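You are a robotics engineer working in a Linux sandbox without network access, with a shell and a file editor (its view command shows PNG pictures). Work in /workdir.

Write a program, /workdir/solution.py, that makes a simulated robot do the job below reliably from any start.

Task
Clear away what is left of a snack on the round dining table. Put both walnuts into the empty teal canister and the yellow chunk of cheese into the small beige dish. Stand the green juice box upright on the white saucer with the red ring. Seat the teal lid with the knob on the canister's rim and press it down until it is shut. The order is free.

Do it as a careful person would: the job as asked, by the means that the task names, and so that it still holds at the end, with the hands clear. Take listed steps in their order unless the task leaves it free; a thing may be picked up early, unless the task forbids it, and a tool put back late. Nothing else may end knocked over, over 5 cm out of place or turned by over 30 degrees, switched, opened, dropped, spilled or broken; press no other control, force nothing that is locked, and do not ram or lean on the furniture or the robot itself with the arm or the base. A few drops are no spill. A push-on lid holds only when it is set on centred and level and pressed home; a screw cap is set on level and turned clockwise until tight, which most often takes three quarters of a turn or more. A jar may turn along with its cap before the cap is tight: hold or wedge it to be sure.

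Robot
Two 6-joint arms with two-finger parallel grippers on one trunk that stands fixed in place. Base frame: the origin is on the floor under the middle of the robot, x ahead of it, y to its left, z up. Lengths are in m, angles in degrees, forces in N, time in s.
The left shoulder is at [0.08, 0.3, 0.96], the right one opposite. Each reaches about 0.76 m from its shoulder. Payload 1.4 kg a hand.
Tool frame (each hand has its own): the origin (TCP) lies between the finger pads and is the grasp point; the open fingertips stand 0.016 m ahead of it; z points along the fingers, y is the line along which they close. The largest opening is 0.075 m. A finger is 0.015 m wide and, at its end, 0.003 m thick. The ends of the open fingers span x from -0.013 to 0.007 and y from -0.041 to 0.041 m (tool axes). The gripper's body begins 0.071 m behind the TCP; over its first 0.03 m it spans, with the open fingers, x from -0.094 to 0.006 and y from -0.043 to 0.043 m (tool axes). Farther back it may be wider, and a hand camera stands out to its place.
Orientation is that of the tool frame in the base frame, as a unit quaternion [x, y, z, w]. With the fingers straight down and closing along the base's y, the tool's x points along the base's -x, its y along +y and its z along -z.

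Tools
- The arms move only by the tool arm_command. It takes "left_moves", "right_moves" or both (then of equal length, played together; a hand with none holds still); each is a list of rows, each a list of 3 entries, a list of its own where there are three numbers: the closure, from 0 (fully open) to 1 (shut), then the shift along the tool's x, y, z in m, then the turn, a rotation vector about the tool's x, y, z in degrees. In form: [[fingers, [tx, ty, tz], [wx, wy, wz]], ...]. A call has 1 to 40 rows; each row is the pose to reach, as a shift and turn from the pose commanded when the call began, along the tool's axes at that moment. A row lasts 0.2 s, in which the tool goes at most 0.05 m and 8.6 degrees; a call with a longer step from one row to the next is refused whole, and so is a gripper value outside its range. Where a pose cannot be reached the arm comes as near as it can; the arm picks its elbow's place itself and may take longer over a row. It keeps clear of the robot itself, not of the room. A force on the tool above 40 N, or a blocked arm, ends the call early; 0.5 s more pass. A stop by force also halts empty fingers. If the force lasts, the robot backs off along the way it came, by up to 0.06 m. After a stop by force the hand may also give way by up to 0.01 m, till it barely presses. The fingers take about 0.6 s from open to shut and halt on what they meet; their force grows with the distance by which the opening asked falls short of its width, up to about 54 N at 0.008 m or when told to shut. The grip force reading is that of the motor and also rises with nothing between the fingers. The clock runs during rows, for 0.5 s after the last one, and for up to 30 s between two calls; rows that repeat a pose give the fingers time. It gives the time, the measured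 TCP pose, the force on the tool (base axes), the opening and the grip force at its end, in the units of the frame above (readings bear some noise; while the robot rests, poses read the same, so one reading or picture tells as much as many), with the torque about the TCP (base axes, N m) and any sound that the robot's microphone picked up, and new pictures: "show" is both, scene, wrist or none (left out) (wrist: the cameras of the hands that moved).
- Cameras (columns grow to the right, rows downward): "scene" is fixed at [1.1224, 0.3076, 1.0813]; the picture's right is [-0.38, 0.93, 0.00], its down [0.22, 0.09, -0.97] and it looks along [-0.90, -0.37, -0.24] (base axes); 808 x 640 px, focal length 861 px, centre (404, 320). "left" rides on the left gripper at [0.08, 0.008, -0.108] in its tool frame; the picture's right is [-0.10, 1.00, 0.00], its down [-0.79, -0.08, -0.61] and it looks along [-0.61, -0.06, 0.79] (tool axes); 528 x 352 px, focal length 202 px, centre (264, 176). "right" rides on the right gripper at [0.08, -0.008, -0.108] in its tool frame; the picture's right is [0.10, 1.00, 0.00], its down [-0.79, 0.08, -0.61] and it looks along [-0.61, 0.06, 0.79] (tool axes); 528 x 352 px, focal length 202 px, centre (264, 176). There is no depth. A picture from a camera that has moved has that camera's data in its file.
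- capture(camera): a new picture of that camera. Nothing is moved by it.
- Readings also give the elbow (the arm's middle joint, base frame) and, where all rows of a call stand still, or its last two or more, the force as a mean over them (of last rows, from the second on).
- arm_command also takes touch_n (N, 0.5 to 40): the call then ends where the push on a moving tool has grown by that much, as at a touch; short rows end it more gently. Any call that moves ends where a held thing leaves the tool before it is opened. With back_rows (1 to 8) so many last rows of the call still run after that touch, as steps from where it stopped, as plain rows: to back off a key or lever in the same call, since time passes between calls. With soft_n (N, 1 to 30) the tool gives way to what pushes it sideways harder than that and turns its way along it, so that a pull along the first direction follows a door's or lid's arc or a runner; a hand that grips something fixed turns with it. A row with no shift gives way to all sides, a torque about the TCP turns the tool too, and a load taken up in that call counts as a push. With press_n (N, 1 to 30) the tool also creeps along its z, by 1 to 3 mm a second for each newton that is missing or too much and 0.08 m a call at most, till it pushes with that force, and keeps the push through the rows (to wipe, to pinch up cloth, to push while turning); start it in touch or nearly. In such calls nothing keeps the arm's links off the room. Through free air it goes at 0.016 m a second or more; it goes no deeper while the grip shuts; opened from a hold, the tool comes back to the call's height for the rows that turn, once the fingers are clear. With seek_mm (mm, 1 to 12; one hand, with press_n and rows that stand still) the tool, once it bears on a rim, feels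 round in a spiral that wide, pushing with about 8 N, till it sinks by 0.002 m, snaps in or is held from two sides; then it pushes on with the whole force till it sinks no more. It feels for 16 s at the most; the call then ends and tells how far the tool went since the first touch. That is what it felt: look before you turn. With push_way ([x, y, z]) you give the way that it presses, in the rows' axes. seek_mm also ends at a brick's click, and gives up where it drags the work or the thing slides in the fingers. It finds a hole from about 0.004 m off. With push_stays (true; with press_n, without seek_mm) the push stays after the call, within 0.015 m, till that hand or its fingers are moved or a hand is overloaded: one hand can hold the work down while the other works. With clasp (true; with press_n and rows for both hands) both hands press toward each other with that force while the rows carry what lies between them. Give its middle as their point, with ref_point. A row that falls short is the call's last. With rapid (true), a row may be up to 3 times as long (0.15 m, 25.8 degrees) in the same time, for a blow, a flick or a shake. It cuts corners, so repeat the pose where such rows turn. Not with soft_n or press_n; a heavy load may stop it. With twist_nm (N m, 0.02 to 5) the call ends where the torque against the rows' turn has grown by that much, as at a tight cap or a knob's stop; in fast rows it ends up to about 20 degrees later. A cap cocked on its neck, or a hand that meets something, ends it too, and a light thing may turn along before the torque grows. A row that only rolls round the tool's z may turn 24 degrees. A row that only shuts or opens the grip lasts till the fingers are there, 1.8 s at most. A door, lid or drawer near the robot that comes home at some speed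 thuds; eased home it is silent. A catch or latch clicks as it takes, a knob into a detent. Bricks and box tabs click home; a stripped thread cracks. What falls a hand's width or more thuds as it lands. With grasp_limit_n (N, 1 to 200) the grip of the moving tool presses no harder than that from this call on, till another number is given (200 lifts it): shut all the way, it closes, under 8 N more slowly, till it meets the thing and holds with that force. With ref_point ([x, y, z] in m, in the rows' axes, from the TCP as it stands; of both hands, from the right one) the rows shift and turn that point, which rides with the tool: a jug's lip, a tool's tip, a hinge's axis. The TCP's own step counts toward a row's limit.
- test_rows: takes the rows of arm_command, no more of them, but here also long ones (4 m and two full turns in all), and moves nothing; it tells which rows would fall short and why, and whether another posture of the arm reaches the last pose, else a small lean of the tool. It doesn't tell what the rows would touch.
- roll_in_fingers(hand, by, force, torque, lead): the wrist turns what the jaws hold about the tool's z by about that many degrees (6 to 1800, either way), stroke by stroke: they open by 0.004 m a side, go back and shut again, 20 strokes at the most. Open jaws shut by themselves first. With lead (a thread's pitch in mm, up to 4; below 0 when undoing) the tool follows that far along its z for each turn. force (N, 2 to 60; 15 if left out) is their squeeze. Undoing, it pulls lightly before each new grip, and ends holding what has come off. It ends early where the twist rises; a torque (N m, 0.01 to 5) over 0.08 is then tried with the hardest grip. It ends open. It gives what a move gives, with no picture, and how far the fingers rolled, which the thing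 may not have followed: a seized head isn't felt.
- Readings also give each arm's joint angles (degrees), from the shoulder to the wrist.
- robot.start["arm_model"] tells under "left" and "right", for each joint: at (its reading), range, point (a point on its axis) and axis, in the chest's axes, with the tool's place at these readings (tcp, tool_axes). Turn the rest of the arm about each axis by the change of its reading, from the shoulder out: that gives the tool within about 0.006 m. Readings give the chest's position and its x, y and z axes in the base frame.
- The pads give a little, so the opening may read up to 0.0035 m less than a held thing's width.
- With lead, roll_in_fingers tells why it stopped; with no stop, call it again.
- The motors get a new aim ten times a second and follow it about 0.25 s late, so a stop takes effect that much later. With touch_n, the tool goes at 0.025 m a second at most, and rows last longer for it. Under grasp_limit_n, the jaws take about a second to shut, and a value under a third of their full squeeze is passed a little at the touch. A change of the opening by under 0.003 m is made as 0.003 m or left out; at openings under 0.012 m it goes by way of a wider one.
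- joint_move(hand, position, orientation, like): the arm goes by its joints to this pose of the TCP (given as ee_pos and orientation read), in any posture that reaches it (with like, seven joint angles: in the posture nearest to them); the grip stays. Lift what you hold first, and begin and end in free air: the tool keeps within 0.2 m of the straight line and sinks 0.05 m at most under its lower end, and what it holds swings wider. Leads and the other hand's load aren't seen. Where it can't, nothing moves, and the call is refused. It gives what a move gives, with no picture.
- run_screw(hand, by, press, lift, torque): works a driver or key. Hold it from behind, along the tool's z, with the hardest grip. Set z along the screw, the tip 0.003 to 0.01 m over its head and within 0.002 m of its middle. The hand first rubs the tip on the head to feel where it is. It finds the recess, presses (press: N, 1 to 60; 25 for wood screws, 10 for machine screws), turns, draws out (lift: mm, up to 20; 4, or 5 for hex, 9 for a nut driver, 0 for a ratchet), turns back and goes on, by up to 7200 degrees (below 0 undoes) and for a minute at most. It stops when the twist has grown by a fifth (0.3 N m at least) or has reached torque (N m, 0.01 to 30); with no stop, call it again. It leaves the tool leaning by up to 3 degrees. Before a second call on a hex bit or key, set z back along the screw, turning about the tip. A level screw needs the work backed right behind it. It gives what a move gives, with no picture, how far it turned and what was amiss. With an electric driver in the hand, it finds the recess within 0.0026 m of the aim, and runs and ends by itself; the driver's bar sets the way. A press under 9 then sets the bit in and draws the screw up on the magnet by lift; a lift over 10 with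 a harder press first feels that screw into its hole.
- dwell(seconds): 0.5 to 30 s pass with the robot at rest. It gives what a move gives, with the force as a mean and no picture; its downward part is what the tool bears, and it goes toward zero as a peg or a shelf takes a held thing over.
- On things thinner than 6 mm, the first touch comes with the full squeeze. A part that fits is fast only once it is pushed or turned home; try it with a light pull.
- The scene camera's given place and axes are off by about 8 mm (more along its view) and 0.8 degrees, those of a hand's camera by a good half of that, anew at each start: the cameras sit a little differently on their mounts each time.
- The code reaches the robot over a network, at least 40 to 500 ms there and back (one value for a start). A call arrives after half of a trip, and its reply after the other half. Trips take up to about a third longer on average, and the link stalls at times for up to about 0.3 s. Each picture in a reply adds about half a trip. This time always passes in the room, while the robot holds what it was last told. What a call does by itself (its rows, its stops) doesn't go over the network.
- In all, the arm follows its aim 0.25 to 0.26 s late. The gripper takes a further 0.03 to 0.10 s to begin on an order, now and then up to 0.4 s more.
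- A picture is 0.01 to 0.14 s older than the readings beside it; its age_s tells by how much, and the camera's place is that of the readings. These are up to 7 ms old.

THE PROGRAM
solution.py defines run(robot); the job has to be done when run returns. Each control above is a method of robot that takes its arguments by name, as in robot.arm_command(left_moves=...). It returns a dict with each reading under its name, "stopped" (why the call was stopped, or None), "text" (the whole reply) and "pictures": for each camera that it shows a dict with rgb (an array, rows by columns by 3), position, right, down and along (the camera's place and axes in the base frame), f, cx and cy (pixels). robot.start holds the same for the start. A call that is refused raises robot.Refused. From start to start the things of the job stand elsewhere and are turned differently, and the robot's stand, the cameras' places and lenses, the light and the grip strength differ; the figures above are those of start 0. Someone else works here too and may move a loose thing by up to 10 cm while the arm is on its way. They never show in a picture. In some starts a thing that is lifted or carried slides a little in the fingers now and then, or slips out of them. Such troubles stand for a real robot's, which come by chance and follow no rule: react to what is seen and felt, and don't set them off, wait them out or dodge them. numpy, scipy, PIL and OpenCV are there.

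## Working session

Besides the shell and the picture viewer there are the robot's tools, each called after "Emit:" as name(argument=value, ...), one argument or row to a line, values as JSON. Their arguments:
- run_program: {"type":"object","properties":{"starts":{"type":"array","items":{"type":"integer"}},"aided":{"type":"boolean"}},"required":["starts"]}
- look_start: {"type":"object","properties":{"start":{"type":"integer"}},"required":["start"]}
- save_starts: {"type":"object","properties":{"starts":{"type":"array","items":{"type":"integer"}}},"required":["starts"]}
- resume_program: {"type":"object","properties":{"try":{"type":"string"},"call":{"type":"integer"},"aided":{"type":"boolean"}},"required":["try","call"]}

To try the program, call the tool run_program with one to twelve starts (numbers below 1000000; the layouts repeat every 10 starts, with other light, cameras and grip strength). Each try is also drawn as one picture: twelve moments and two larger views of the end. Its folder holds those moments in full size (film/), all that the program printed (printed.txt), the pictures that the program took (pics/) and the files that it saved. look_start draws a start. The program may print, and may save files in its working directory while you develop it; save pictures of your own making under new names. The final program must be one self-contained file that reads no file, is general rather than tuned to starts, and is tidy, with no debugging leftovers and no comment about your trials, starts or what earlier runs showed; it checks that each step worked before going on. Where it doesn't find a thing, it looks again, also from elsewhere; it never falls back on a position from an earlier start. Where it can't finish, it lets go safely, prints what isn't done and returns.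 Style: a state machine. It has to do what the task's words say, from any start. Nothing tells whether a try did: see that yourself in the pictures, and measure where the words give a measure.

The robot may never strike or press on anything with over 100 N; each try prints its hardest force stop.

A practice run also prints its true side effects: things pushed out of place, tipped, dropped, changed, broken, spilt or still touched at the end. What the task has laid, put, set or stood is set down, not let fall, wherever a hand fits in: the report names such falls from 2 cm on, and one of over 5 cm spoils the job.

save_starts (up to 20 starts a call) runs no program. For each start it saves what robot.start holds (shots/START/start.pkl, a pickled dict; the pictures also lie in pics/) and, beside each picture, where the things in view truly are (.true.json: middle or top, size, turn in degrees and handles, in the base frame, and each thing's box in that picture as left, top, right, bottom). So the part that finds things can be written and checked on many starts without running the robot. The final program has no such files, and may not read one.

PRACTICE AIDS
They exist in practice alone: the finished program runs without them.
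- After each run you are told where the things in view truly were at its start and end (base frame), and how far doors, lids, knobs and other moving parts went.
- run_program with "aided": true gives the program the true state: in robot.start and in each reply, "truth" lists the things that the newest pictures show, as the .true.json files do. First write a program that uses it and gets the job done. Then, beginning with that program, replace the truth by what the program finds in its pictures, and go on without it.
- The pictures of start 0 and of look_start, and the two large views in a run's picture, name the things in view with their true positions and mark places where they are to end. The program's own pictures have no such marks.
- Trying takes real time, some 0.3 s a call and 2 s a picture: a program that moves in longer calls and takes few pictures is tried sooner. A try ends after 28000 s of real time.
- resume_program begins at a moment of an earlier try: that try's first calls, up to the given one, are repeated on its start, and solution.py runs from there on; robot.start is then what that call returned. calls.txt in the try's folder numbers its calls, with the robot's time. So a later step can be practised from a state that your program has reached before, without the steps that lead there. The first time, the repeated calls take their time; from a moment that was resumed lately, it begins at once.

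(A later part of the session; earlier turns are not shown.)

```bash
    def fit_standing(self, kind, pose):
        """The best fit of a standing thing near a pose, trying several yaws."""
        bodies = [standing(kind, pose @ make_pose(np.zeros(3), turn(UP * kind.period * k / 4)))
                  for k in range(4 if kind.period else 1)]
        for body in bodies:
            self.align([body], 7)
        return min(bodies, key=self.misfit)


def accumulate(normal, gradient, columns, slopes, errors, weights):
    """Add weighted errors to the normal equations of a least-squares problem."""
    weighted = slopes * weights[:, None]
    normal[np.ix_(columns, columns)] += weighted.T @ slopes
    gradient[columns] += weighted.T @ errors


def locate_camera(pictures, mount):
    """A camera's pose in the tool frame, with its information, from how it sees the open fingers."""
    view = View(dict(pictures[0], rgb=np.mean([picture["rgb"] for picture in pictures], axis=0)), mount)
    fingers = [(FINGER_OUTLINE + [0, FULL_GAP / 2, 0]) * [1, sign, 1] for sign in (1, -1)]
    spots, ahead, signs = [], [], []
    for sign, finger in zip((1, -1), fingers):
        for a, b in zip(finger, finger[1:]):
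            for share in np.linspace(0, 1, 2 + int(np.linalg.norm(b - a) / 0.003))[1:-1]:
                spots.append(a + share * (b - a))
                ahead.append(b)
                signs.append(sign)
    spots, ahead, signs = np.array(spots), np.array(ahead), np.array(signs)

    def outline():
        pixels = view.project(spots)[0]
        along = view.project(ahead)[0] - pixels
        along *= (signs / np.linalg.norm(along, axis=1))[:, None]
        return pixels, np.c_[-along[:, 1], along[:, 0]]

    def contrast(shift):
        view.pose = shifted(mount, shift)
        pixels, normals = outline()
        grey = view.sample(view.masks["grey"], np.array([pixels + k * normals for k in (-6, -3, 3, 6)]))
        return grey[:2].sum() - grey[2:].sum()

    def match(_, reach):
        pixels, normals = outline()
        found, clear = view.find_edges(pixels, normals, "grey", reach)
        return Edges(spots[clear], found[clear], normals[clear], np.zeros(clear.sum()))

    view.pose = shifted(mount, max(lattice((-0.016,) * 3, (0.016,) * 3, 0.002), key=contrast))
    hand = Body(None, np.eye(4), np.full(6, 1e-6))
    normal = view.align([hand], 7, np.diag([0.006] * 3 + [0.007] * 3) ** 2, match)
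    return view.pose, normal[:6, :6]


EOF
cat > dev/src/30_arm.py <<'EOF'
# -------------------------------------------------------------------- arms

JOINTS = [0, 1, 3, 4, 5, 6]     # the readings also list a joint that these arms lack
LINK_MASSES = (0.0, 1.2, 0.85, 0.45, 0.35, 0.6)
FRICTION_LAG = np.radians([0.15, 0.55, 0.4, 0.32, 0.28, 0.3])
# An arm's errors: its base's pose, each joint's zero, gain and give under load, its camera's pose.
BASE, ZERO, GAIN, GIVE, MOUNT = (slice(6 * k, 6 * k + 6) for k in range(5))
ERROR_SPREAD = np.r_[[0.008] * 3, [0.008] * 3, [0.01, 0.02, 0.02, 0.04, 0.04, 0.04], [0.012] * 6,
                     [1e-5, 0.003, 0.003, 0.01, 0.01, 0.01], [0.006] * 3, [0.007] * 3]
# What that model leaves over in the hand's pose from one picture to the next.
WOBBLE_SPREAD = np.r_[[0.0008] * 3, [0.002] * 3]


class Chain:
    """Kinematics of one arm, as read and as it truly stands."""

    def __init__(self, start, side):
        model = start["arm_model"][side]
        chest = make_pose(start["chest position"], np.array(start["chest axes"]).T)
        self.home = np.radians(np.array(model["at"])[JOINTS])
        self.limits = np.radians(np.array(model["range"])[JOINTS]).T
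        self.pivots = transform(chest, np.array(model["point"])[JOINTS])
        self.axes = np.array(model["axis"])[JOINTS] @ chest[:3, :3].T
        self.axes /= np.linalg.norm(self.axes, axis=1, keepdims=True)
        self.home_tool = chest @ make_pose(model["tcp"], Rotation.from_matrix(np.array(model["tool_axes"]).T).as_matrix())
        self.errors = np.zeros(len(ERROR_SPREAD))

    def forward(self, angles, base=np.eye(4)):
        """The tool's pose and the joints' pivots and axes."""
        rotation, shift = base[:3, :3], base[:3, 3]
        pivots, axes = np.empty((6, 3)), np.empty((6, 3))
        for k in range(6):
            pivots[k], axes[k] = rotation @ self.pivots[k] + shift, rotation @ self.axes[k]
            rotation = rotation @ turn(self.axes[k] * (angles[k] - self.home[k]))
            shift = pivots[k] - rotation @ self.pivots[k]
        return make_pose(shift, rotation) @ self.home_tool, pivots, axes

    def loads(self, angles):
        """Torque of the arm's weight about each joint."""
        tool, pivots, axes = self.forward(angles)
        middles = (pivots + np.vstack([pivots[1:], tool[:3, 3]])) / 2
        masses = np.array(LINK_MASSES)[:, None]
        moments = np.cumsum((masses * middles)[::-1], axis=0)[::-1] - np.cumsum(masses[::-1], axis=0)[::-1] * pivots
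        return (cross(moments, -9.81 * UP) * axes).sum(axis=1)

    def true_forward(self, angles, loads=None):
        loads = self.loads(angles) if loads is None else loads
        shoulder = make_pose(self.pivots[0])
        base = nudged(shoulder, self.errors[BASE]) @ inverse(shoulder)
        errors = self.errors
        return self.forward(angles + errors[ZERO] + errors[GAIN] * (angles - self.home) + errors[GIVE] * loads, base)

    def solve(self, target, angles, true=True):
        """Joint angles near the given ones that bring the tool to a pose, or None."""
        last = np.inf
        for _ in range(25):
            tool, pivots, axes = self.true_forward(angles) if true else self.forward(angles)
            error = step_between(tool, target) * [1, 1, 1, 0.2, 0.2, 0.2]
            size = np.linalg.norm(error)
            if size < 3e-5:
                return angles
            if size > 0.97 * last:
                break
            last = size
            slopes = np.c_[cross(axes, tool[:3, 3] - pivots), 0.2 * axes].T
            step = np.linalg.solve(slopes.T @ slopes + 2e-5 * np.eye(6), slopes.T @ error)
            angles = np.clip(angles + step * min(1.0, 0.5 / np.abs(step).max()), *self.limits)
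        return None

    def room(self, angles):
        """How far the nearest joint is from its stop; a straight elbow counts as one."""
        return min((angles - self.limits[0] - [0, 0, 0.2, 0, 0.3, 0]).min(),
                   (self.limits[1] - angles - [0, 0, 0, 0, 0.3, 0]).min())


EOF
cat > dev/src/40_world.py <<'EOF'
# ------------------------------------------------------------- world model

@dataclass(eq=False)
class Shot:
    """What is kept of a picture: the arm's reading and the edges of each body seen."""
    arm: object
    angles: np.ndarray
    loads: np.ndarray
    lens: Camera
    wobble: np.ndarray = field(default_factory=lambda: np.zeros(6))
    sightings: dict = field(default_factory=dict)

    def tool(self):
        return nudged(self.arm.chain.true_forward(self.angles, self.loads)[0], self.wobble)

    def camera(self):
        """The camera, and how its pose changes with the arm's errors and with the wobble."""
        chain = self.arm.chain
        tool, pivots, axes = chain.true_forward(self.angles, self.loads)
        tool = nudged(tool, self.wobble)
        pose = tool @ nudged(self.arm.mount, chain.errors[MOUNT])

        def about(centre):
            return np.block([[EYE, cross(EYE, pose[:3, 3] - centre).T], [np.zeros((3, 3)), EYE]])

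        joints = np.c_[cross(axes, pose[:3, 3] - pivots), axes].T
        slopes = np.hstack([about(pivots[0]), joints, joints * (self.angles - chain.home), joints * self.loads,
                            np.kron(np.eye(2), tool[:3, :3]), about(tool[:3, 3])])
        return Camera(pose, self.lens.focal, self.lens.centre), slopes


class World:
    """Where the things are and how the arms err, adjusted together over all pictures."""

    def __init__(self, arms):
        self.arms = arms
        self.shots = []
        self.table = None
        self.things = []
        self.covariances = {arm: np.linalg.inv(arm.error_information()) for arm in arms}

    def all(self, kind):
        return [body for body in self.things if body.kind is kind]

    def one(self, kind):
        return next(iter(self.all(kind)), None)

    def forget(self, body):
        self.things = [other for other in self.things if other is not body]

    def find_table(self, views):
        """Place the table's disc where it covers the most wood and the least of anything else."""
        pixels = lattice((8, 8), np.array(views[0].open.shape[::-1]) - 8, 16)
        spots, votes = [], []
        for view in views:
            spots.append(view.on_plane(pixels, TABLE_Z)[:, :2])
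            votes.append((view.sample(view.masks["wood"], pixels[None])[0] - 0.35)
                         * view.sample(view.open, pixels[None])[0])
        spots, votes = np.vstack(spots), np.concatenate(votes)
        middle = max(lattice((0.5, -0.5), (1.1, 0.5), 0.0125),
                     key=lambda centre: votes[np.linalg.norm(spots - centre, axis=1) < TABLE_RADIUS].sum())
        self.table = standing(TABLE, on_table(*middle), 0.03)

    def aim(self, view, covariance):
        """Turn an uncertain camera until the known things fall on their colours."""
        probes = []
        for body in self.things:
            shape = body.kind.parts[0].points
            inner = shape.mean(axis=0) + 0.7 * (shape - shape.mean(axis=0))[::max(1, len(shape) // 16)]
            probes.append((transform(body.pose, inner), body.kind.fill, 1.0))
        for extra, worth in ((-0.015, 3.0), (0.015, -3.0)):
            probes.append((transform(self.table.pose, lathe([(TABLE_RADIUS + extra, 0)], 90)), "wood", worth))
        expected, generator = view.pose, np.random.default_rng(0)

        def agreement(step):
            view.pose = nudged(expected, step)
            return sum(worth * view.sample(view.masks[colour], view.project(points)[0][None]).mean()
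                       for points, colour, worth in probes)

        best = np.zeros(6)
        for scale in (1.0, 0.5, 0.25, 0.12):
            steps = best + scale * generator.multivariate_normal(np.zeros(6), covariance, 200)
            best = max([best, *steps], key=agreement)
        return nudged(expected, best)

    def observe(self, shot, view):
        """Take in a picture; return the things that it shows."""
        camera, slopes = shot.camera()
        covariance = (slopes[:, :-6] @ self.covariances[shot.arm] @ slopes[:, :-6].T
                      + slopes[:, -6:] @ np.diag(4 * WOBBLE_SPREAD ** 2) @ slopes[:, -6:].T)
        view.pose = camera.pose
        blur = view.focal * np.sqrt(np.diag(covariance)[3:].max())
        if blur > 3:
            view.pose = self.aim(view, covariance)
        known = [self.table] + [body for body in self.things if view.likeness(body.kind, body.pose) > 0.3]
        trials = [Body(body.kind, body.pose, np.minimum(body.spread, [0.002] * 3 + [0.1] * 3)) for body in known]
        view.align(trials, 11 if blur > 1.5 else 4, covariance)

        seen, open_before = {}, view.open.copy()
        for kind in KINDS:
            for body, trial in zip(known, trials):
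                if body.kind is kind and view.confirms(trial):
                    seen[body] = trial
                    self.claim(view, trial)
            self.search(kind, view, seen)
        view.open = open_before
        seen[self.table] = trials[0]
        if blur > 3:
            view.align(list(seen.values()), 7, covariance)
        shot.sightings = {body: view.match(trial, 2) for body, trial in seen.items()}
        self.shots.append(shot)
        self.adjust(view.focal * 0.01 if blur > 3 else 1.0)
        view.pose = shot.camera()[0].pose
        return [body for body in seen if body is not self.table]

    @staticmethod
    def claim(view, body):
        """Keep a found thing's pixels from being taken for another thing."""
        for part in body.kind.parts:
            area = view.area(transform(body.pose, part.points), 1)
            if body.kind is not JUICE and part.colour != "beech":
                area &= view.masks[body.kind.fill] > 0
            view.open[area] = 0

    def search(self, kind, view, seen):
        """Look for things of a kind that the picture has not confirmed at their known places."""
        unseen = [body for body in self.all(kind) if body not in seen]
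        gone = [body for body in unseen if self.is_gone(view, body)]
        wanted = (2 if kind in (WALNUT, DOILY) else 1) - sum(body.kind is kind for body in seen)
        for pose in view.candidates(kind, self.table)[:wanted + 2] if wanted else []:
            body = view.fit_standing(kind, pose)
            if not wanted or not view.confirms(body, strict=True) or self.overlaps(body, seen):
                continue
            nearest = min(unseen, key=lambda old: flat_distance(old.pose, body.pose), default=None)
            if nearest is not None and (flat_distance(nearest.pose, body.pose) < 0.13 or len(unseen) >= wanted):
                if nearest not in gone and flat_distance(nearest.pose, body.pose) > 0.13:
                    continue
                unseen.remove(nearest)
                self.forget(nearest)
            self.things.append(body)
            seen[body] = standing(kind, body.pose, 0.01)
            self.claim(view, body)
            wanted -= 1
        for body in gone:
            self.forget(body)

    def is_gone(self, view, body):
        """Whether the picture shows bare table where the body was."""
        middle = body.kind.parts[0].points.mean(axis=0)
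        inner = middle + 0.6 * (body.kind.parts[0].points - middle)
        pixels = view.project(transform(body.pose, inner))[0][None]
        return (view.sample(view.masks["wood"], pixels) * view.sample(view.open, pixels)).mean() > 0.6

    def overlaps(self, body, others):
        """Whether a body would stand off the table or inside one that is seen."""
        return (flat_distance(body.pose, self.table.pose) > TABLE_RADIUS
                or any(flat_distance(body.pose, other.pose) < 0.7 * (body.kind.radius + other.kind.radius)
                       for other in others))

    def adjust(self, slack):
        """Least squares for the arms' errors, each shot's wobble and all bodies' poses."""
        bodies = list(dict.fromkeys(body for shot in self.shots for body in shot.sightings))
        columns, size = {}, 0
        for owner in [*self.arms, *self.shots, *bodies]:
            width = len(ERROR_SPREAD) if owner in self.arms else 6
            columns[owner], size = np.arange(size, size + width), size + width
        for width in (4 * slack, 2 * slack, slack, 0.0, 0.0):
            normal, gradient = np.zeros((size, size)), np.zeros(size)
            priors = [(arm, arm.error_information(), arm.chain.errors) for arm in self.arms]
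            priors += [(shot, np.diag(WOBBLE_SPREAD ** -2), shot.wobble) for shot in self.shots]
            priors += [(body, body.information(), step_between(body.anchor, body.pose)) for body in bodies]
            for owner, information, offset in priors:
                normal[np.ix_(columns[owner], columns[owner])] = information
                gradient[columns[owner]] = information @ offset
            for shot in self.shots:
                camera, slopes = shot.camera()
                for body, edges in shot.sightings.items():
                    error, weight, by_camera, by_body = edges.errors(camera, body.pose, width)
                    accumulate(normal, gradient, np.r_[columns[shot.arm], columns[shot], columns[body]],
                               np.c_[by_camera @ slopes, by_body], error, weight)
            step = -np.linalg.solve(normal, gradient)
            for arm in self.arms:
                arm.chain.errors += step[columns[arm]]
            for shot in self.shots:
                shot.wobble += step[columns[shot]]
            for body in bodies:
                body.pose = nudged(body.pose, step[columns[body]])
        # With the table held, the covariance tells how well a picture can be foreseen.
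        normal[columns[self.table], columns[self.table]] += 1e6
        covariance = np.linalg.inv(normal)
        self.covariances = {arm: covariance[np.ix_(columns[arm], columns[arm])] for arm in self.arms}


EOF
cat > dev/src/35_motion.py <<'EOF'
class Stopped(Exception):
    """A move could not be made, or ended early."""


class Arm:
    """One arm with its gripper and camera."""

    def __init__(self, robot, side):
        self.robot, self.side = robot, side
        self.sign = 1 if side == "left" else -1
        self.chain = Chain(robot.start, side)
        self.closure = 0.0
        self.wobble = np.zeros(6)
        self.read(robot.start)
        self.command = None     # the pose last commanded, where it is known
        picture = robot.start["pictures"][side]
        axes = Rotation.from_matrix(np.c_[picture["right"], picture["down"], picture["along"]]).as_matrix()
        self.mount = inverse(self.chain.forward(self.angles)[0]) @ make_pose(picture["position"], axes)
        self.mount_information = np.diag(ERROR_SPREAD[MOUNT] ** -2)

    def error_information(self):
        information = np.diag(ERROR_SPREAD ** -2)
        information[MOUNT, MOUNT] = self.mount_information
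        return information

    def read(self, reply):
        """Take over a reply's readings; the tool's position refines the rounded joint angles."""
        angles = np.radians(np.array(reply[f"{self.side}_joint angles"])[JOINTS])
        tool, pivots, axes = self.chain.forward(angles)
        slopes = cross(axes, tool[:3, 3] - pivots).T
        miss = np.array(reply[f"{self.side}_ee_pos"]) - tool[:3, 3]
        self.angles = angles + slopes.T @ np.linalg.solve(slopes @ slopes.T + 0.03 * EYE, miss)
        self.gap = reply[f"{self.side}_finger_gap"]
        self.force = np.array(reply[f"{self.side}_force"])

    @property
    def tool(self):
        """The best estimate of where the tool truly is."""
        return shifted(self.chain.true_forward(self.angles)[0], self.wobble[:3])

    def solve(self, target, angles=None):
        return self.chain.solve(shifted(target, -self.wobble[:3]), self.angles if angles is None else angles)

    def send(self, rows, **options):
        try:
            reply = self.robot.arm_command(**{f"{self.side}_moves": rows}, **options)
        except self.robot.Refused as refusal:
            raise Stopped(str(refusal)) from refusal
        self.read(reply)
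        return reply

    def jump(self, angles):
        """Go through free air to a posture, which also makes the commanded pose known."""
        pose = self.chain.forward(angles)[0]
        try:
            reply = self.robot.joint_move(
                hand=self.side, position=pose[:3, 3].tolist(),
                orientation=Rotation.from_matrix(pose[:3, :3]).as_quat().tolist(),
                like=np.insert(np.degrees(angles), 2, 0.0).tolist())
        except self.robot.Refused as refusal:
            raise Stopped(str(refusal)) from refusal
        self.read(reply)
        self.command = None if reply["stopped"] else pose
        if reply["stopped"]:
            raise Stopped(reply["stopped"])

    def slide(self, shift, speed=0.015):
        """Shift the tool in base axes from wherever it is commanded; for leaving a contact."""
        local = self.tool[:3, :3].T @ shift
        count = int(np.ceil(np.linalg.norm(shift) / speed))
        self.command = None
        self.send([[self.closure, (local * k / count).tolist(), [0, 0, 0]] for k in range(1, count + 1)])

    def follow(self, poses, **options):
        """Pass through true poses, one a row, leading each joint by what friction holds back."""
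        if self.command is None:
            self.jump(self.angles)
        commanded = self.chain.solve(self.command, self.angles, true=False)
        lead = np.zeros(6) if commanded is None else commanded - self.angles
        most = np.clip(np.abs(lead), FRICTION_LAG, 1.8 * FRICTION_LAG)
        angles, commands = self.angles, []
        for pose in poses:
            following = self.solve(pose, angles)
            if following is None:
                raise Stopped("out of reach")
            change = following - angles
            most = np.where(change * lead < 0, FRICTION_LAG, most)
            lead = np.clip(lead + np.sign(change) * np.maximum(np.abs(change) - 6e-4, 0) * 6, -most, most)
            commands.append(self.chain.forward(following + lead)[0])
            angles = following
        for first in range(0, len(commands), 40):
            steps = [inverse(self.command) @ pose for pose in commands[first:first + 40]]
            reply = self.send([[self.closure, step[:3, 3].tolist(), np.degrees(turn_vector(step[:3, :3])).tolist()]
                               for step in steps], **options)
            self.command = None if reply["stopped"] else self.command @ steps[-1]
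            if reply["stopped"]:
                raise Stopped(reply["stopped"])

    def settle(self, target, tolerance=0.0007):
        """Correct what is left between the tool and a pose close by."""
        for _ in range(4):
            miss = step_between(self.tool, target)
            if np.linalg.norm(miss[:3]) < tolerance and np.linalg.norm(miss[3:]) < 0.01:
                break
            self.follow([target])

    def set_fingers(self, gap, force=200.0, rows=1):
        """Move the fingers to an opening, pressing no harder than a force."""
        self.closure = float(np.clip(1 - gap / FULL_GAP, 0, 1))
        return self.send([[self.closure, [0, 0, 0], [0, 0, 0]]] * rows, grasp_limit_n=force)

    def picture(self):
        return self.robot.capture(camera=self.side)["pictures"][self.side]


EOF
cat > dev/explore3.py <<'EOF'
import pickle
SURVEY=[((0.27,0.30,0.98),0,0),((0.33,0.38,0.98),-40,5),((0.30,0.12,0.98),-45,0),((0.30,0.10,0.98),5,8),((0.42,0.14,0.97),-15,12),((0.44,0.24,0.97),15,15),((0.38,0.16,0.96),-65,10)]
def run(robot):
    log=[robot.start]; rng=np.random.default_rng(int(robot.start['pictures']['scene']['f']*10))
    arms=[Arm(robot,s) for s in ('left','right')]
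    T={}
    for t in robot.start['truth']: T.setdefault(t['name'] if t['size'][0]>0.03 else 'cap',[]).append(np.array(t['centre']))
    for a in arms: a.slide(UP*0.08,0.03)
    park=lambda a:a.jump(a.solve(tool_pose([0.26,a.sign*0.48,1.0],a.sign*0.7,0.1)))
    def snap(a,tag):
        r=robot.dwell(seconds=0.5); log.append(dict(side=a.side,reply=r,pic=a.picture(),tag=tag))
    park(arms[1])
    for a in arms:
        for p,y,t in SURVEY:
            q=a.solve(tool_pose(np.array(p)*[1,a.sign,1],a.sign*np.radians(y),np.radians(t)))
            if q is None: print('no',p); continue
            a.jump(q); snap(a,'survey')
        for n in (['walnut','lid','canister'] if a.sign>0 else ['walnut','cheese chunk','nut dish','juice box','saucer']):
            for c in T.get(n,[]):
                top={'canister':0.07,'juice box':0.06}.get(n,0)
                for rep in range(2):
                  for trial in range(200):
                    yaw=np.arctan2(c[1]-a.sign*0.3,c[0]-0.06)+rng.uniform(-0.7,0.7); tilt=np.radians(min(45,trial//3*3)+rng.uniform(0,6))
                    P=tool_pose(c+UP*(top+rng.uniform(0.055,0.09)),yaw,tilt)
                    pts=transform(P,np.vstack([finger_points(0.075,1),finger_points(0.075,-1),GRIPPER_BODY,WRIST,CAMERA_STALK]))
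                    if any(((np.linalg.norm(pts[:,:2]-o[:2],axis=1)<r+0.03)&(pts[:,2]<h+0.025)).any() for k,r,h in (('canister',0.053,0.875),('juice box',0.03,0.862),('crystal paperweight',0.04,0.825)) for o in T.get(k,[])): continue
                    q=a.solve(P); H=P.copy(); H[2,3]=0.95; H=tool_pose(H[:3,3],yaw,tilt); qh=a.solve(H)
                    if q is None or qh is None or a.chain.room(q)<0.05: continue
                    a.jump(qh); line=[shifted(H,(P[:3,3]-H[:3,3])*k/5) for k in range(1,6)]
                    a.follow(line); e0=step_between(a.tool,P); a.settle(P); print(n,np.round(e0[:3]*1e3,1),np.round(step_between(a.tool,P)[:3]*1e3,1)); snap(a,n); a.follow(line[::-1][1:]+[H]); break
        park(a)
    pickle.dump(log,open('log.pkl','wb'))
EOF
cat dev/src/*.py dev/explore3.py > solution.py; python3 -c "import solution"
```

```text
(no output)
```

Emit:
run_program(
  starts=[3,17,26],
  aided=true,
)

```text
start 3: the program ran to its end; ended at 219 s after 194 calls; force stops 0; side effects: none; picture: runs/007_start3/film.png
truly, at the start (base frame, m): walnut middle [0.353, 0.151, 0.755], turned -111.0 degrees; canister middle [0.459, 0.216, 0.807], turned -136.0 degrees; walnut middle [0.642, 0.027, 0.754], turned 70.0 degrees; cheese chunk middle [0.415, -0.351, 0.76], turned 77.0 degrees; nut dish middle [0.333, -0.146, 0.755], turned -136.0 degrees; juice box middle [0.426, -0.206, 0.799], turned -119.0 degrees; saucer middle [0.396, 0.042, 0.749], turned -45.0 degrees; lid middle [0.426, -0.206, 0.856], turned -119.0 degrees; lid middle [0.593, 0.317, 0.762], turned -45.0 degrees; starched lace doily middle [0.688, -0.175, 0.741], turned -53.0 degrees; crystal paperweight middle [0.701, -0.165, 0.782], turned -52.0 degrees
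truly, at the end (base frame, m): walnut middle [0.353, 0.151, 0.755], turned -111.0 degrees; canister middle [0.459, 0.216, 0.807], turned -136.0 degrees; walnut middle [0.642, 0.027, 0.754], turned 70.0 degrees; cheese chunk middle [0.415, -0.351, 0.76], turned 77.0 degrees; nut dish middle [0.333, -0.146, 0.755], turned -136.0 degrees; juice box middle [0.426, -0.206, 0.799], turned -119.0 degrees; saucer middle [0.396, 0.042, 0.749], turned -45.0 degrees; lid middle [0.426, -0.206, 0.856], turned -119.0 degrees; lid middle [0.593, 0.317, 0.762], turned -45.0 degrees
walnut [0.  0.6 0.5] [-0.3  0.1 -0.1]
walnut [0.7 1.5 0.8] [ 0.4 -0.4  0.9]
walnut [-0.6  0.4 -3.5] [-2.9  1.5 -5.4]
walnut [ 7.1 -3.4 29.9] [ 0.1 -0.9  2.7]
lid [-0.3  1.4 -2.1] [ 0.3 -1.4 -0.3]
lid [-1.6  0.8 -3.5] [-0.8 -0.4 -1. ]
canister [ 0.  -0.3  1. ] [-0.   0.4 -0.1]
canister [ 0.6 -1.   0.7] [0.1 0.1 0.3]
walnut [-0.3 -1.1 -4.2] [ 0.4 -1.3 -0.3]
walnut [ 1.7  0.7 -3.1] [0.4 0.1 0.5]
cheese chunk [0.7 0.2 0.2] [0.7 0.3 0.9]
cheese chunk [0.8 1.  0.3] [-0.4 -0.1 -0.4]
nut dish [1.3 0.3 0.5] [ 0.   0.2 -0.6]
nut dish [-0.2  0.7  0.4] [ 0.4 -0.2  0.4]
juice box [-0.2 -0.1  2.6] [-1.3  0.2  0.2]
juice box [0.6 0.2 1.5] [ 0.5 -0.   0. ]
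saucer [-1.1 -1.1 -1.3] [ 0.5  1.  -1. ]
saucer [-0.7 -1.6 -0.7] [-0.8 -1.8 -0.4]

start 17: the program ran to its end; ended at 216 s after 182 calls; force stops 0; side effects: none; picture: runs/007_start17/film.png
truly, at the start (base frame, m): walnut middle [0.397, 0.103, 0.755], turned 112.0 degrees; canister middle [0.478, 0.181, 0.807], turned -52.0 degrees; walnut middle [0.52, 0.02, 0.754], turned 55.0 degrees; cheese chunk middle [0.491, -0.413, 0.76], turned -143.0 degrees; nut dish middle [0.353, -0.248, 0.755], turned -178.0 degrees; juice box middle [0.455, -0.298, 0.799], turned -79.0 degrees; saucer middle [0.368, -0.036, 0.749], turned 59.0 degrees; lid middle [0.455, -0.298, 0.856], turned -79.0 degrees; lid middle [0.593, 0.246, 0.762], turned -45.0 degrees; starched lace doily middle [0.688, -0.245, 0.741], turned -53.0 degrees; crystal paperweight middle [0.701, -0.235, 0.782], turned -52.0 degrees
truly, at the end (base frame, m): walnut middle [0.397, 0.103, 0.755], turned 112.0 degrees; canister middle [0.478, 0.181, 0.807], turned -52.0 degrees; walnut middle [0.52, 0.02, 0.754], turned 55.0 degrees; cheese chunk middle [0.491, -0.413, 0.76], turned -143.0 degrees; nut dish middle [0.353, -0.248, 0.755], turned -178.0 degrees; juice box middle [0.455, -0.298, 0.799], turned -79.0 degrees; saucer middle [0.368, -0.036, 0.749], turned 59.0 degrees; lid middle [0.455, -0.298, 0.856], turned -79.0 degrees
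walnut [-0.1 -0.4 -0.2] [-0.1 -0.4 -0.2]
walnut [-1.   0.5 -1.2] [-0.2 -0.6  1.6]
canister [-0.5  0.2 -3.5] [ 0.4 -0.3 -0.8]
canister [ 0.4 -0.   3.3] [ 0.6  0.6 -0.5]
walnut [0.7 2.1 2.4] [-1.4 -0.8 -1.6]
walnut [1.8 1.5 0.5] [ 0.8 -0.4  0.7]
walnut [-0.2 -1.2 -1. ] [ 0.2 -0.3 -0.4]
walnut [5.  3.  7.2] [-0.7 -0.7 -0.9]
cheese chunk [ 7.4 -2.7  4.6] [ 0.7 -0.3 -0.4]
cheese chunk [ 5.7 -0.8  2.7] [ 1.6 -0.5  1.9]
nut dish [ 1.2 -0.  -0.7] [ 0.7  0.3 -0.4]
nut dish [3.8 0.5 0.9] [ 0.5 -0.2 -0.1]
juice box [ 0.4 -0.   1.7] [-0.1 -0.3 -0.6]
juice box [0.7 0.1 1. ] [-0.4  0.5 -0.2]
saucer [-0.1 -0.2 -1.4] [-0.6 -0.4 -1. ]
saucer [1.  1.  1.6] [ 1.1 -0.1  0.8]

start 26: the program ran to its end; ended at 182 s after 177 calls; force stops 0; side effects: none; picture: runs/007_start26/film.png
truly, at the start (base frame, m): walnut middle [0.332, 0.154, 0.755], turned -128.0 degrees; canister middle [0.403, 0.216, 0.807], turned 137.0 degrees; walnut middle [0.542, -0.086, 0.754], turned 161.0 degrees; cheese chunk middle [0.39, -0.296, 0.76], turned 49.0 degrees; nut dish middle [0.438, -0.198, 0.755], turned 145.0 degrees; juice box middle [0.317, -0.109, 0.799], turned 149.0 degrees; saucer middle [0.363, 0.022, 0.749], turned -134.0 degrees; lid middle [0.317, -0.109, 0.856], turned 149.0 degrees; lid middle [0.557, 0.281, 0.762], turned -45.0 degrees; starched lace doily middle [0.652, -0.21, 0.741], turned -53.0 degrees; crystal paperweight middle [0.665, -0.2, 0.782], turned -52.0 degrees; round dining table middle [0.729, -0.088, 0.37], turned -35.0 degrees
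truly, at the end (base frame, m): walnut middle [0.332, 0.154, 0.755], turned -128.0 degrees; canister middle [0.403, 0.216, 0.807], turned 137.0 degrees; walnut middle [0.542, -0.086, 0.754], turned 161.0 degrees; cheese chunk middle [0.39, -0.296, 0.76], turned 49.0 degrees; nut dish middle [0.438, -0.198, 0.755], turned 145.0 degrees; juice box middle [0.317, -0.109, 0.799], turned 149.0 degrees; saucer middle [0.363, 0.022, 0.749], turned -134.0 degrees; lid middle [0.317, -0.109, 0.856], turned 149.0 degrees; lid middle [0.557, 0.281, 0.762], turned -45.0 degrees
walnut [ 1.8  1.1 -0.3] [-1.   0.  -0.7]
walnut [ 0.4  0.5 -2.1] [ 0.4  0.1 -0.5]
lid [ 6.5  2.3 19.1] [-4.3 -0.1 -3. ]
lid [0.7 1.  1.4] [0.1 0.6 1.7]
canister [ 0.4 -0.4 -0.2] [ 0.4 -0.4 -0.2]
canister [0.4 0.2 0.1] [0.4 0.2 0.1]
walnut [0.9 1.4 1.6] [-0.6 -0.5 -1.1]
walnut [ 0.3  0.1 -0. ] [ 0.3  0.1 -0. ]
walnut [ 0.  -0.9 -3. ] [-1.  -0.4 -1.3]
walnut [-1.9 -0.6 -3.9] [ 0.6  0.2 -1.4]
cheese chunk [-0.3 -0.2  0.1] [-0.3 -0.2  0.1]
cheese chunk [-0.1 -0.   0.2] [-0.1 -0.   0.2]
nut dish [-0.3 -2.4  0.3] [1.6 0.8 0.7]
nut dish [-0.4 -0.3 -1.5] [-2.2 -0.3 -1.7]
juice box [2.1 0.4 1.6] [0.2 0.  0.1]
juice box [-0.3  0.2  0.6] [ 1.8  0.5 -0.4]
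saucer [ 1.1 -1.5 -1.6] [ 0.4 -0.4 -0.1]
saucer [ 0.8 -1.7 -1.1] [-0.1  0.3 -0.5]
```

```bash
cd /workdir; ls; ls dev dev/src runs; wc -l dev/src/*.py
```

```text
dev
pics
runs
shots
solution.py
start0
dev:
an1.py
an2.py
an3.py
an4.py
colstat.py
explore1.py
explore2.py
explore3.py
fing.py
fitlib.py
kin.py
m1.png
m2.png
montage.py
src

dev/src:
00_head.py
10_shapes.py
20_vision.py
30_arm.py
35_motion.py
40_world.py

runs:
002_start0
006_start1
007_start17
007_start26
007_start3
  123 dev/src/00_head.py
   77 dev/src/10_shapes.py
  346 dev/src/20_vision.py
   75 dev/src/30_arm.py
  115 dev/src/35_motion.py
  193 dev/src/40_world.py
  929 total
```

```bash
cd /workdir; cat dev/src/00_head.py dev/src/10_shapes.py
```

```text
"""Clear a snack from the round dining table with two arms.

The walnuts go into the canister, the cheese into the dish, the juice box onto
the saucer, and the lid is pressed onto the canister.

The hand cameras find the things by fitting their outlines. The same outlines,
with the table's edge and the fingers, calibrate each arm and camera while the
robot works. A state machine picks one job at a time, looks before it grips and
before it lets go, and checks each result.
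"""

from dataclasses import dataclass, field
from enum import Enum, auto
from itertools import product

import cv2
import numpy as np
from scipy.spatial.transform import Rotation

TABLE_Z = 0.74
TABLE_RADIUS = 0.493
FULL_GAP = 0.075
UP = np.array([0.0, 0.0, 1.0])
EYE = np.eye(3)


# ---------------------------------------------------------------- geometry

def cross(a, b):
    """Cross product along the last axis; quicker than numpy's on small arrays."""
    return a[..., [1, 2, 0]] * b[..., [2, 0, 1]] - a[..., [2, 0, 1]] * b[..., [1, 2, 0]]


def turn(vector):
    """Rotation matrix of a rotation vector."""
    return cv2.Rodrigues(np.asarray(vector, float))[0]


def turn_vector(matrix):
    return Rotation.from_matrix(matrix).as_rotvec()


def make_pose(position, rotation=EYE):
    pose = np.eye(4)
    pose[:3, :3], pose[:3, 3] = rotation, position
    return pose


def inverse(pose):
    return make_pose(-pose[:3, :3].T @ pose[:3, 3], pose[:3, :3].T)


def transform(pose, points):
    return points @ pose[:3, :3].T + pose[:3, 3]


def shifted(pose, shift):
    return make_pose(pose[:3, 3] + shift, pose[:3, :3])


def nudged(pose, step):
    """The pose after a shift and a turn about its own origin, both in base axes."""
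    return make_pose(pose[:3, 3] + step[:3], turn(step[3:]) @ pose[:3, :3])


def step_between(start, end):
    return np.r_[end[:3, 3] - start[:3, 3], turn_vector(end[:3, :3] @ start[:3, :3].T)]


def on_table(x, y, yaw=0.0):
    return make_pose([x, y, TABLE_Z], turn(UP * yaw))


def tool_pose(position, yaw, tilt):
    """Fingers down, leaning forward by tilt and facing along yaw."""
    fingers_down = np.diag([-1.0, 1.0, -1.0])
    return make_pose(position, turn(UP * yaw) @ turn([0, -tilt, 0]) @ fingers_down)


def yaw_of(pose):
    """Heading of a tool or thing, taken from its level y axis."""
    return np.arctan2(-pose[0, 1], pose[1, 1])


def lean_of(pose):
    """Angle between a thing's own z axis and the vertical."""
    return np.arccos(np.clip(pose[2, 2], -1, 1))


def wrapped(angle, period=2 * np.pi):
    return (angle + period / 2) % period - period / 2


def flat_distance(a, b):
    return np.linalg.norm(a[:2, 3] - b[:2, 3])


def lathe(profile, count=48):
    """Points of a body of revolution, from (radius, height) pairs."""
    angle = np.linspace(0, 2 * np.pi, count, endpoint=False)
    return np.vstack([np.c_[r * np.cos(angle), r * np.sin(angle), np.full(count, z)]
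                      for r, z in profile])


def ball(count=240):
    index = np.arange(count) + 0.5
    z = 1 - 2 * index / count
    angle = index * np.pi * (3 - np.sqrt(5))
    return np.c_[np.sqrt(1 - z * z) * np.cos(angle), np.sqrt(1 - z * z) * np.sin(angle), z]


def rounded_box(size, radius):
    """A box with rounded edges that stands on z = 0."""
    unit = ball()
    return unit * radius + np.sign(unit) * (np.array(size) / 2 - radius) + UP * size[2] / 2


def lattice(low, high, spacing):
    """Points that fill a box."""
    axes = [np.linspace(a, b, int(np.ceil((b - a) / spacing)) + 1) for a, b in zip(low, high)]
    return np.array(list(product(*axes)))


# ------------------------------------------------------------------ shapes

@dataclass(eq=False)
class Part:
    """A convex piece of a thing whose outline shows against its surroundings."""
    points: np.ndarray
    colour: str
    roughness: float = 0.0004   # how far the real outline may stray from this one
    halo: float = 0.0           # pixels by which its edge seems to lie farther out


@dataclass(eq=False)
class Kind:
    """A sort of thing. Its frame has its origin under its middle, where it stands."""
    name: str
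    parts: list
    fill: str               # colour of the pixels inside the first part's outline
    radius: float
    height: float
    period: float = 0.0     # turn after which it looks the same; 0 where it is round


def carton_points():
    corners = [(x * 0.0238, y * 0.0182) for x, y in product((-1, 1), repeat=2)]
    return np.array([(x, y, z) for x, y in corners for z in (0.0, 0.106)])


TABLE = Kind("table", [Part(lathe([(TABLE_RADIUS - 0.002, 0), (TABLE_RADIUS + 0.002, -0.007)], 180),
                            "wood", 0.003)], "wood", TABLE_RADIUS, 0.0)
CANISTER = Kind("canister", [Part(lathe([(0.051, 0), (0.053, 0.002), (0.053, 0.1345)], 64), "teal"),
                             Part(lathe([(0.0518, 0.1345)], 64), "steel", 0.0006)],
                "tin", 0.053, 0.135)
JUICE = Kind("juice box", [Part(carton_points(), "carton", 0.0008),
                           Part(lathe([(0.0135, 0.111), (0.013, 0.121)], 24), "green")],
             "carton", 0.031, 0.121, np.pi)
LID = Kind("lid", [Part(lathe([(0.0558, 0), (0.0558, 0.015), (0.050, 0.020), (0.03, 0.024)], 64), "teal"),
                   Part(ball() * [0.011, 0.011, 0.006] + UP * 0.038, "beech")],
           "teal", 0.056, 0.044)
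SAUCER = Kind("saucer", [Part(lathe([(0.068, 0.0162)], 64), "pale", halo=0.5)], "pale", 0.068, 0.018)
DISH = Kind("dish", [Part(lathe([(0.036, 0.0308)]), "pale", halo=0.3)], "pale", 0.036, 0.031)
DOILY = Kind("doily", [Part(lathe([(0.058, 0.002)]), "pale", 0.004)], "pale", 0.045, 0.09)
CHEESE = Kind("cheese", [Part(rounded_box([0.034, 0.031, 0.041], 0.005), "yellow")],
              "yellow", 0.022, 0.041, np.pi)
WALNUT = Kind("walnut", [Part(ball() * [0.0193, 0.0155, 0.0148] + UP * 0.0148, "nut", 0.0008)],
              "nut", 0.019, 0.029, np.pi)
KINDS = (CANISTER, JUICE, LID, SAUCER, CHEESE, WALNUT, DISH, DOILY)
SAUCER_RING = (0.0595, 0.0135)      # radius and height of the red ring

# A finger's outline as its hand's camera sees it: x, y beyond the inner face, z.
FINGER_OUTLINE = np.array([
    (0.0079, 0.0216, -0.050), (0.0077, 0.0135, -0.030), (0.0071, 0.0067, -0.012),
    (0.0067, 0.0023, 0.014), (0.0032, 0.0, 0.016), (-0.005, 0.0, 0.016),
    (-0.0188, 0.0, 0.0), (-0.0333, 0.0, -0.020)])
# A finger's sections: z, least x, greatest x, thickness.
FINGER_SECTIONS = np.array([
    (-0.070, -0.094, 0.010, 0.027), (-0.052, -0.094, 0.010, 0.025), (-0.041, -0.092, 0.009, 0.019),
    (-0.031, -0.052, 0.008, 0.014), (-0.020, -0.035, 0.008, 0.010), (0.0, -0.019, 0.007, 0.005),
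    (0.016, -0.005, 0.006, 0.002)])


def finger_points(gap, sign):
    """Points on the edges of one finger, in the tool frame."""
    points = []
    for z in np.linspace(-0.070, 0.016, 16):
        low, high, thick = (np.interp(z, FINGER_SECTIONS[:, 0], FINGER_SECTIONS[:, k]) for k in (1, 2, 3))
        for x in np.linspace(low, high, 2 + int((high - low) / 0.018)):
            points += [(x, gap / 2, z), (x, gap / 2 + thick, z)]
    return np.array(points) * [1, sign, 1]


GRIPPER_BODY = lattice((-0.094, -0.044, -0.101), (0.008, 0.044, -0.071), 0.018)
WRIST = np.vstack([lathe([(0.032, z) for z in np.linspace(-0.20, -0.11, 6)], 12) + [-0.044, 0, 0],
                   lattice((-0.125, -0.033, -0.205), (-0.075, 0.033, -0.135), 0.025)])
CAMERA_STALK = np.vstack([lattice((-0.01, -0.012, -0.118), (0.07, 0.012, -0.108), 0.02),
                          ball(30) * 0.026 + [0.086, 0, -0.114]])
```

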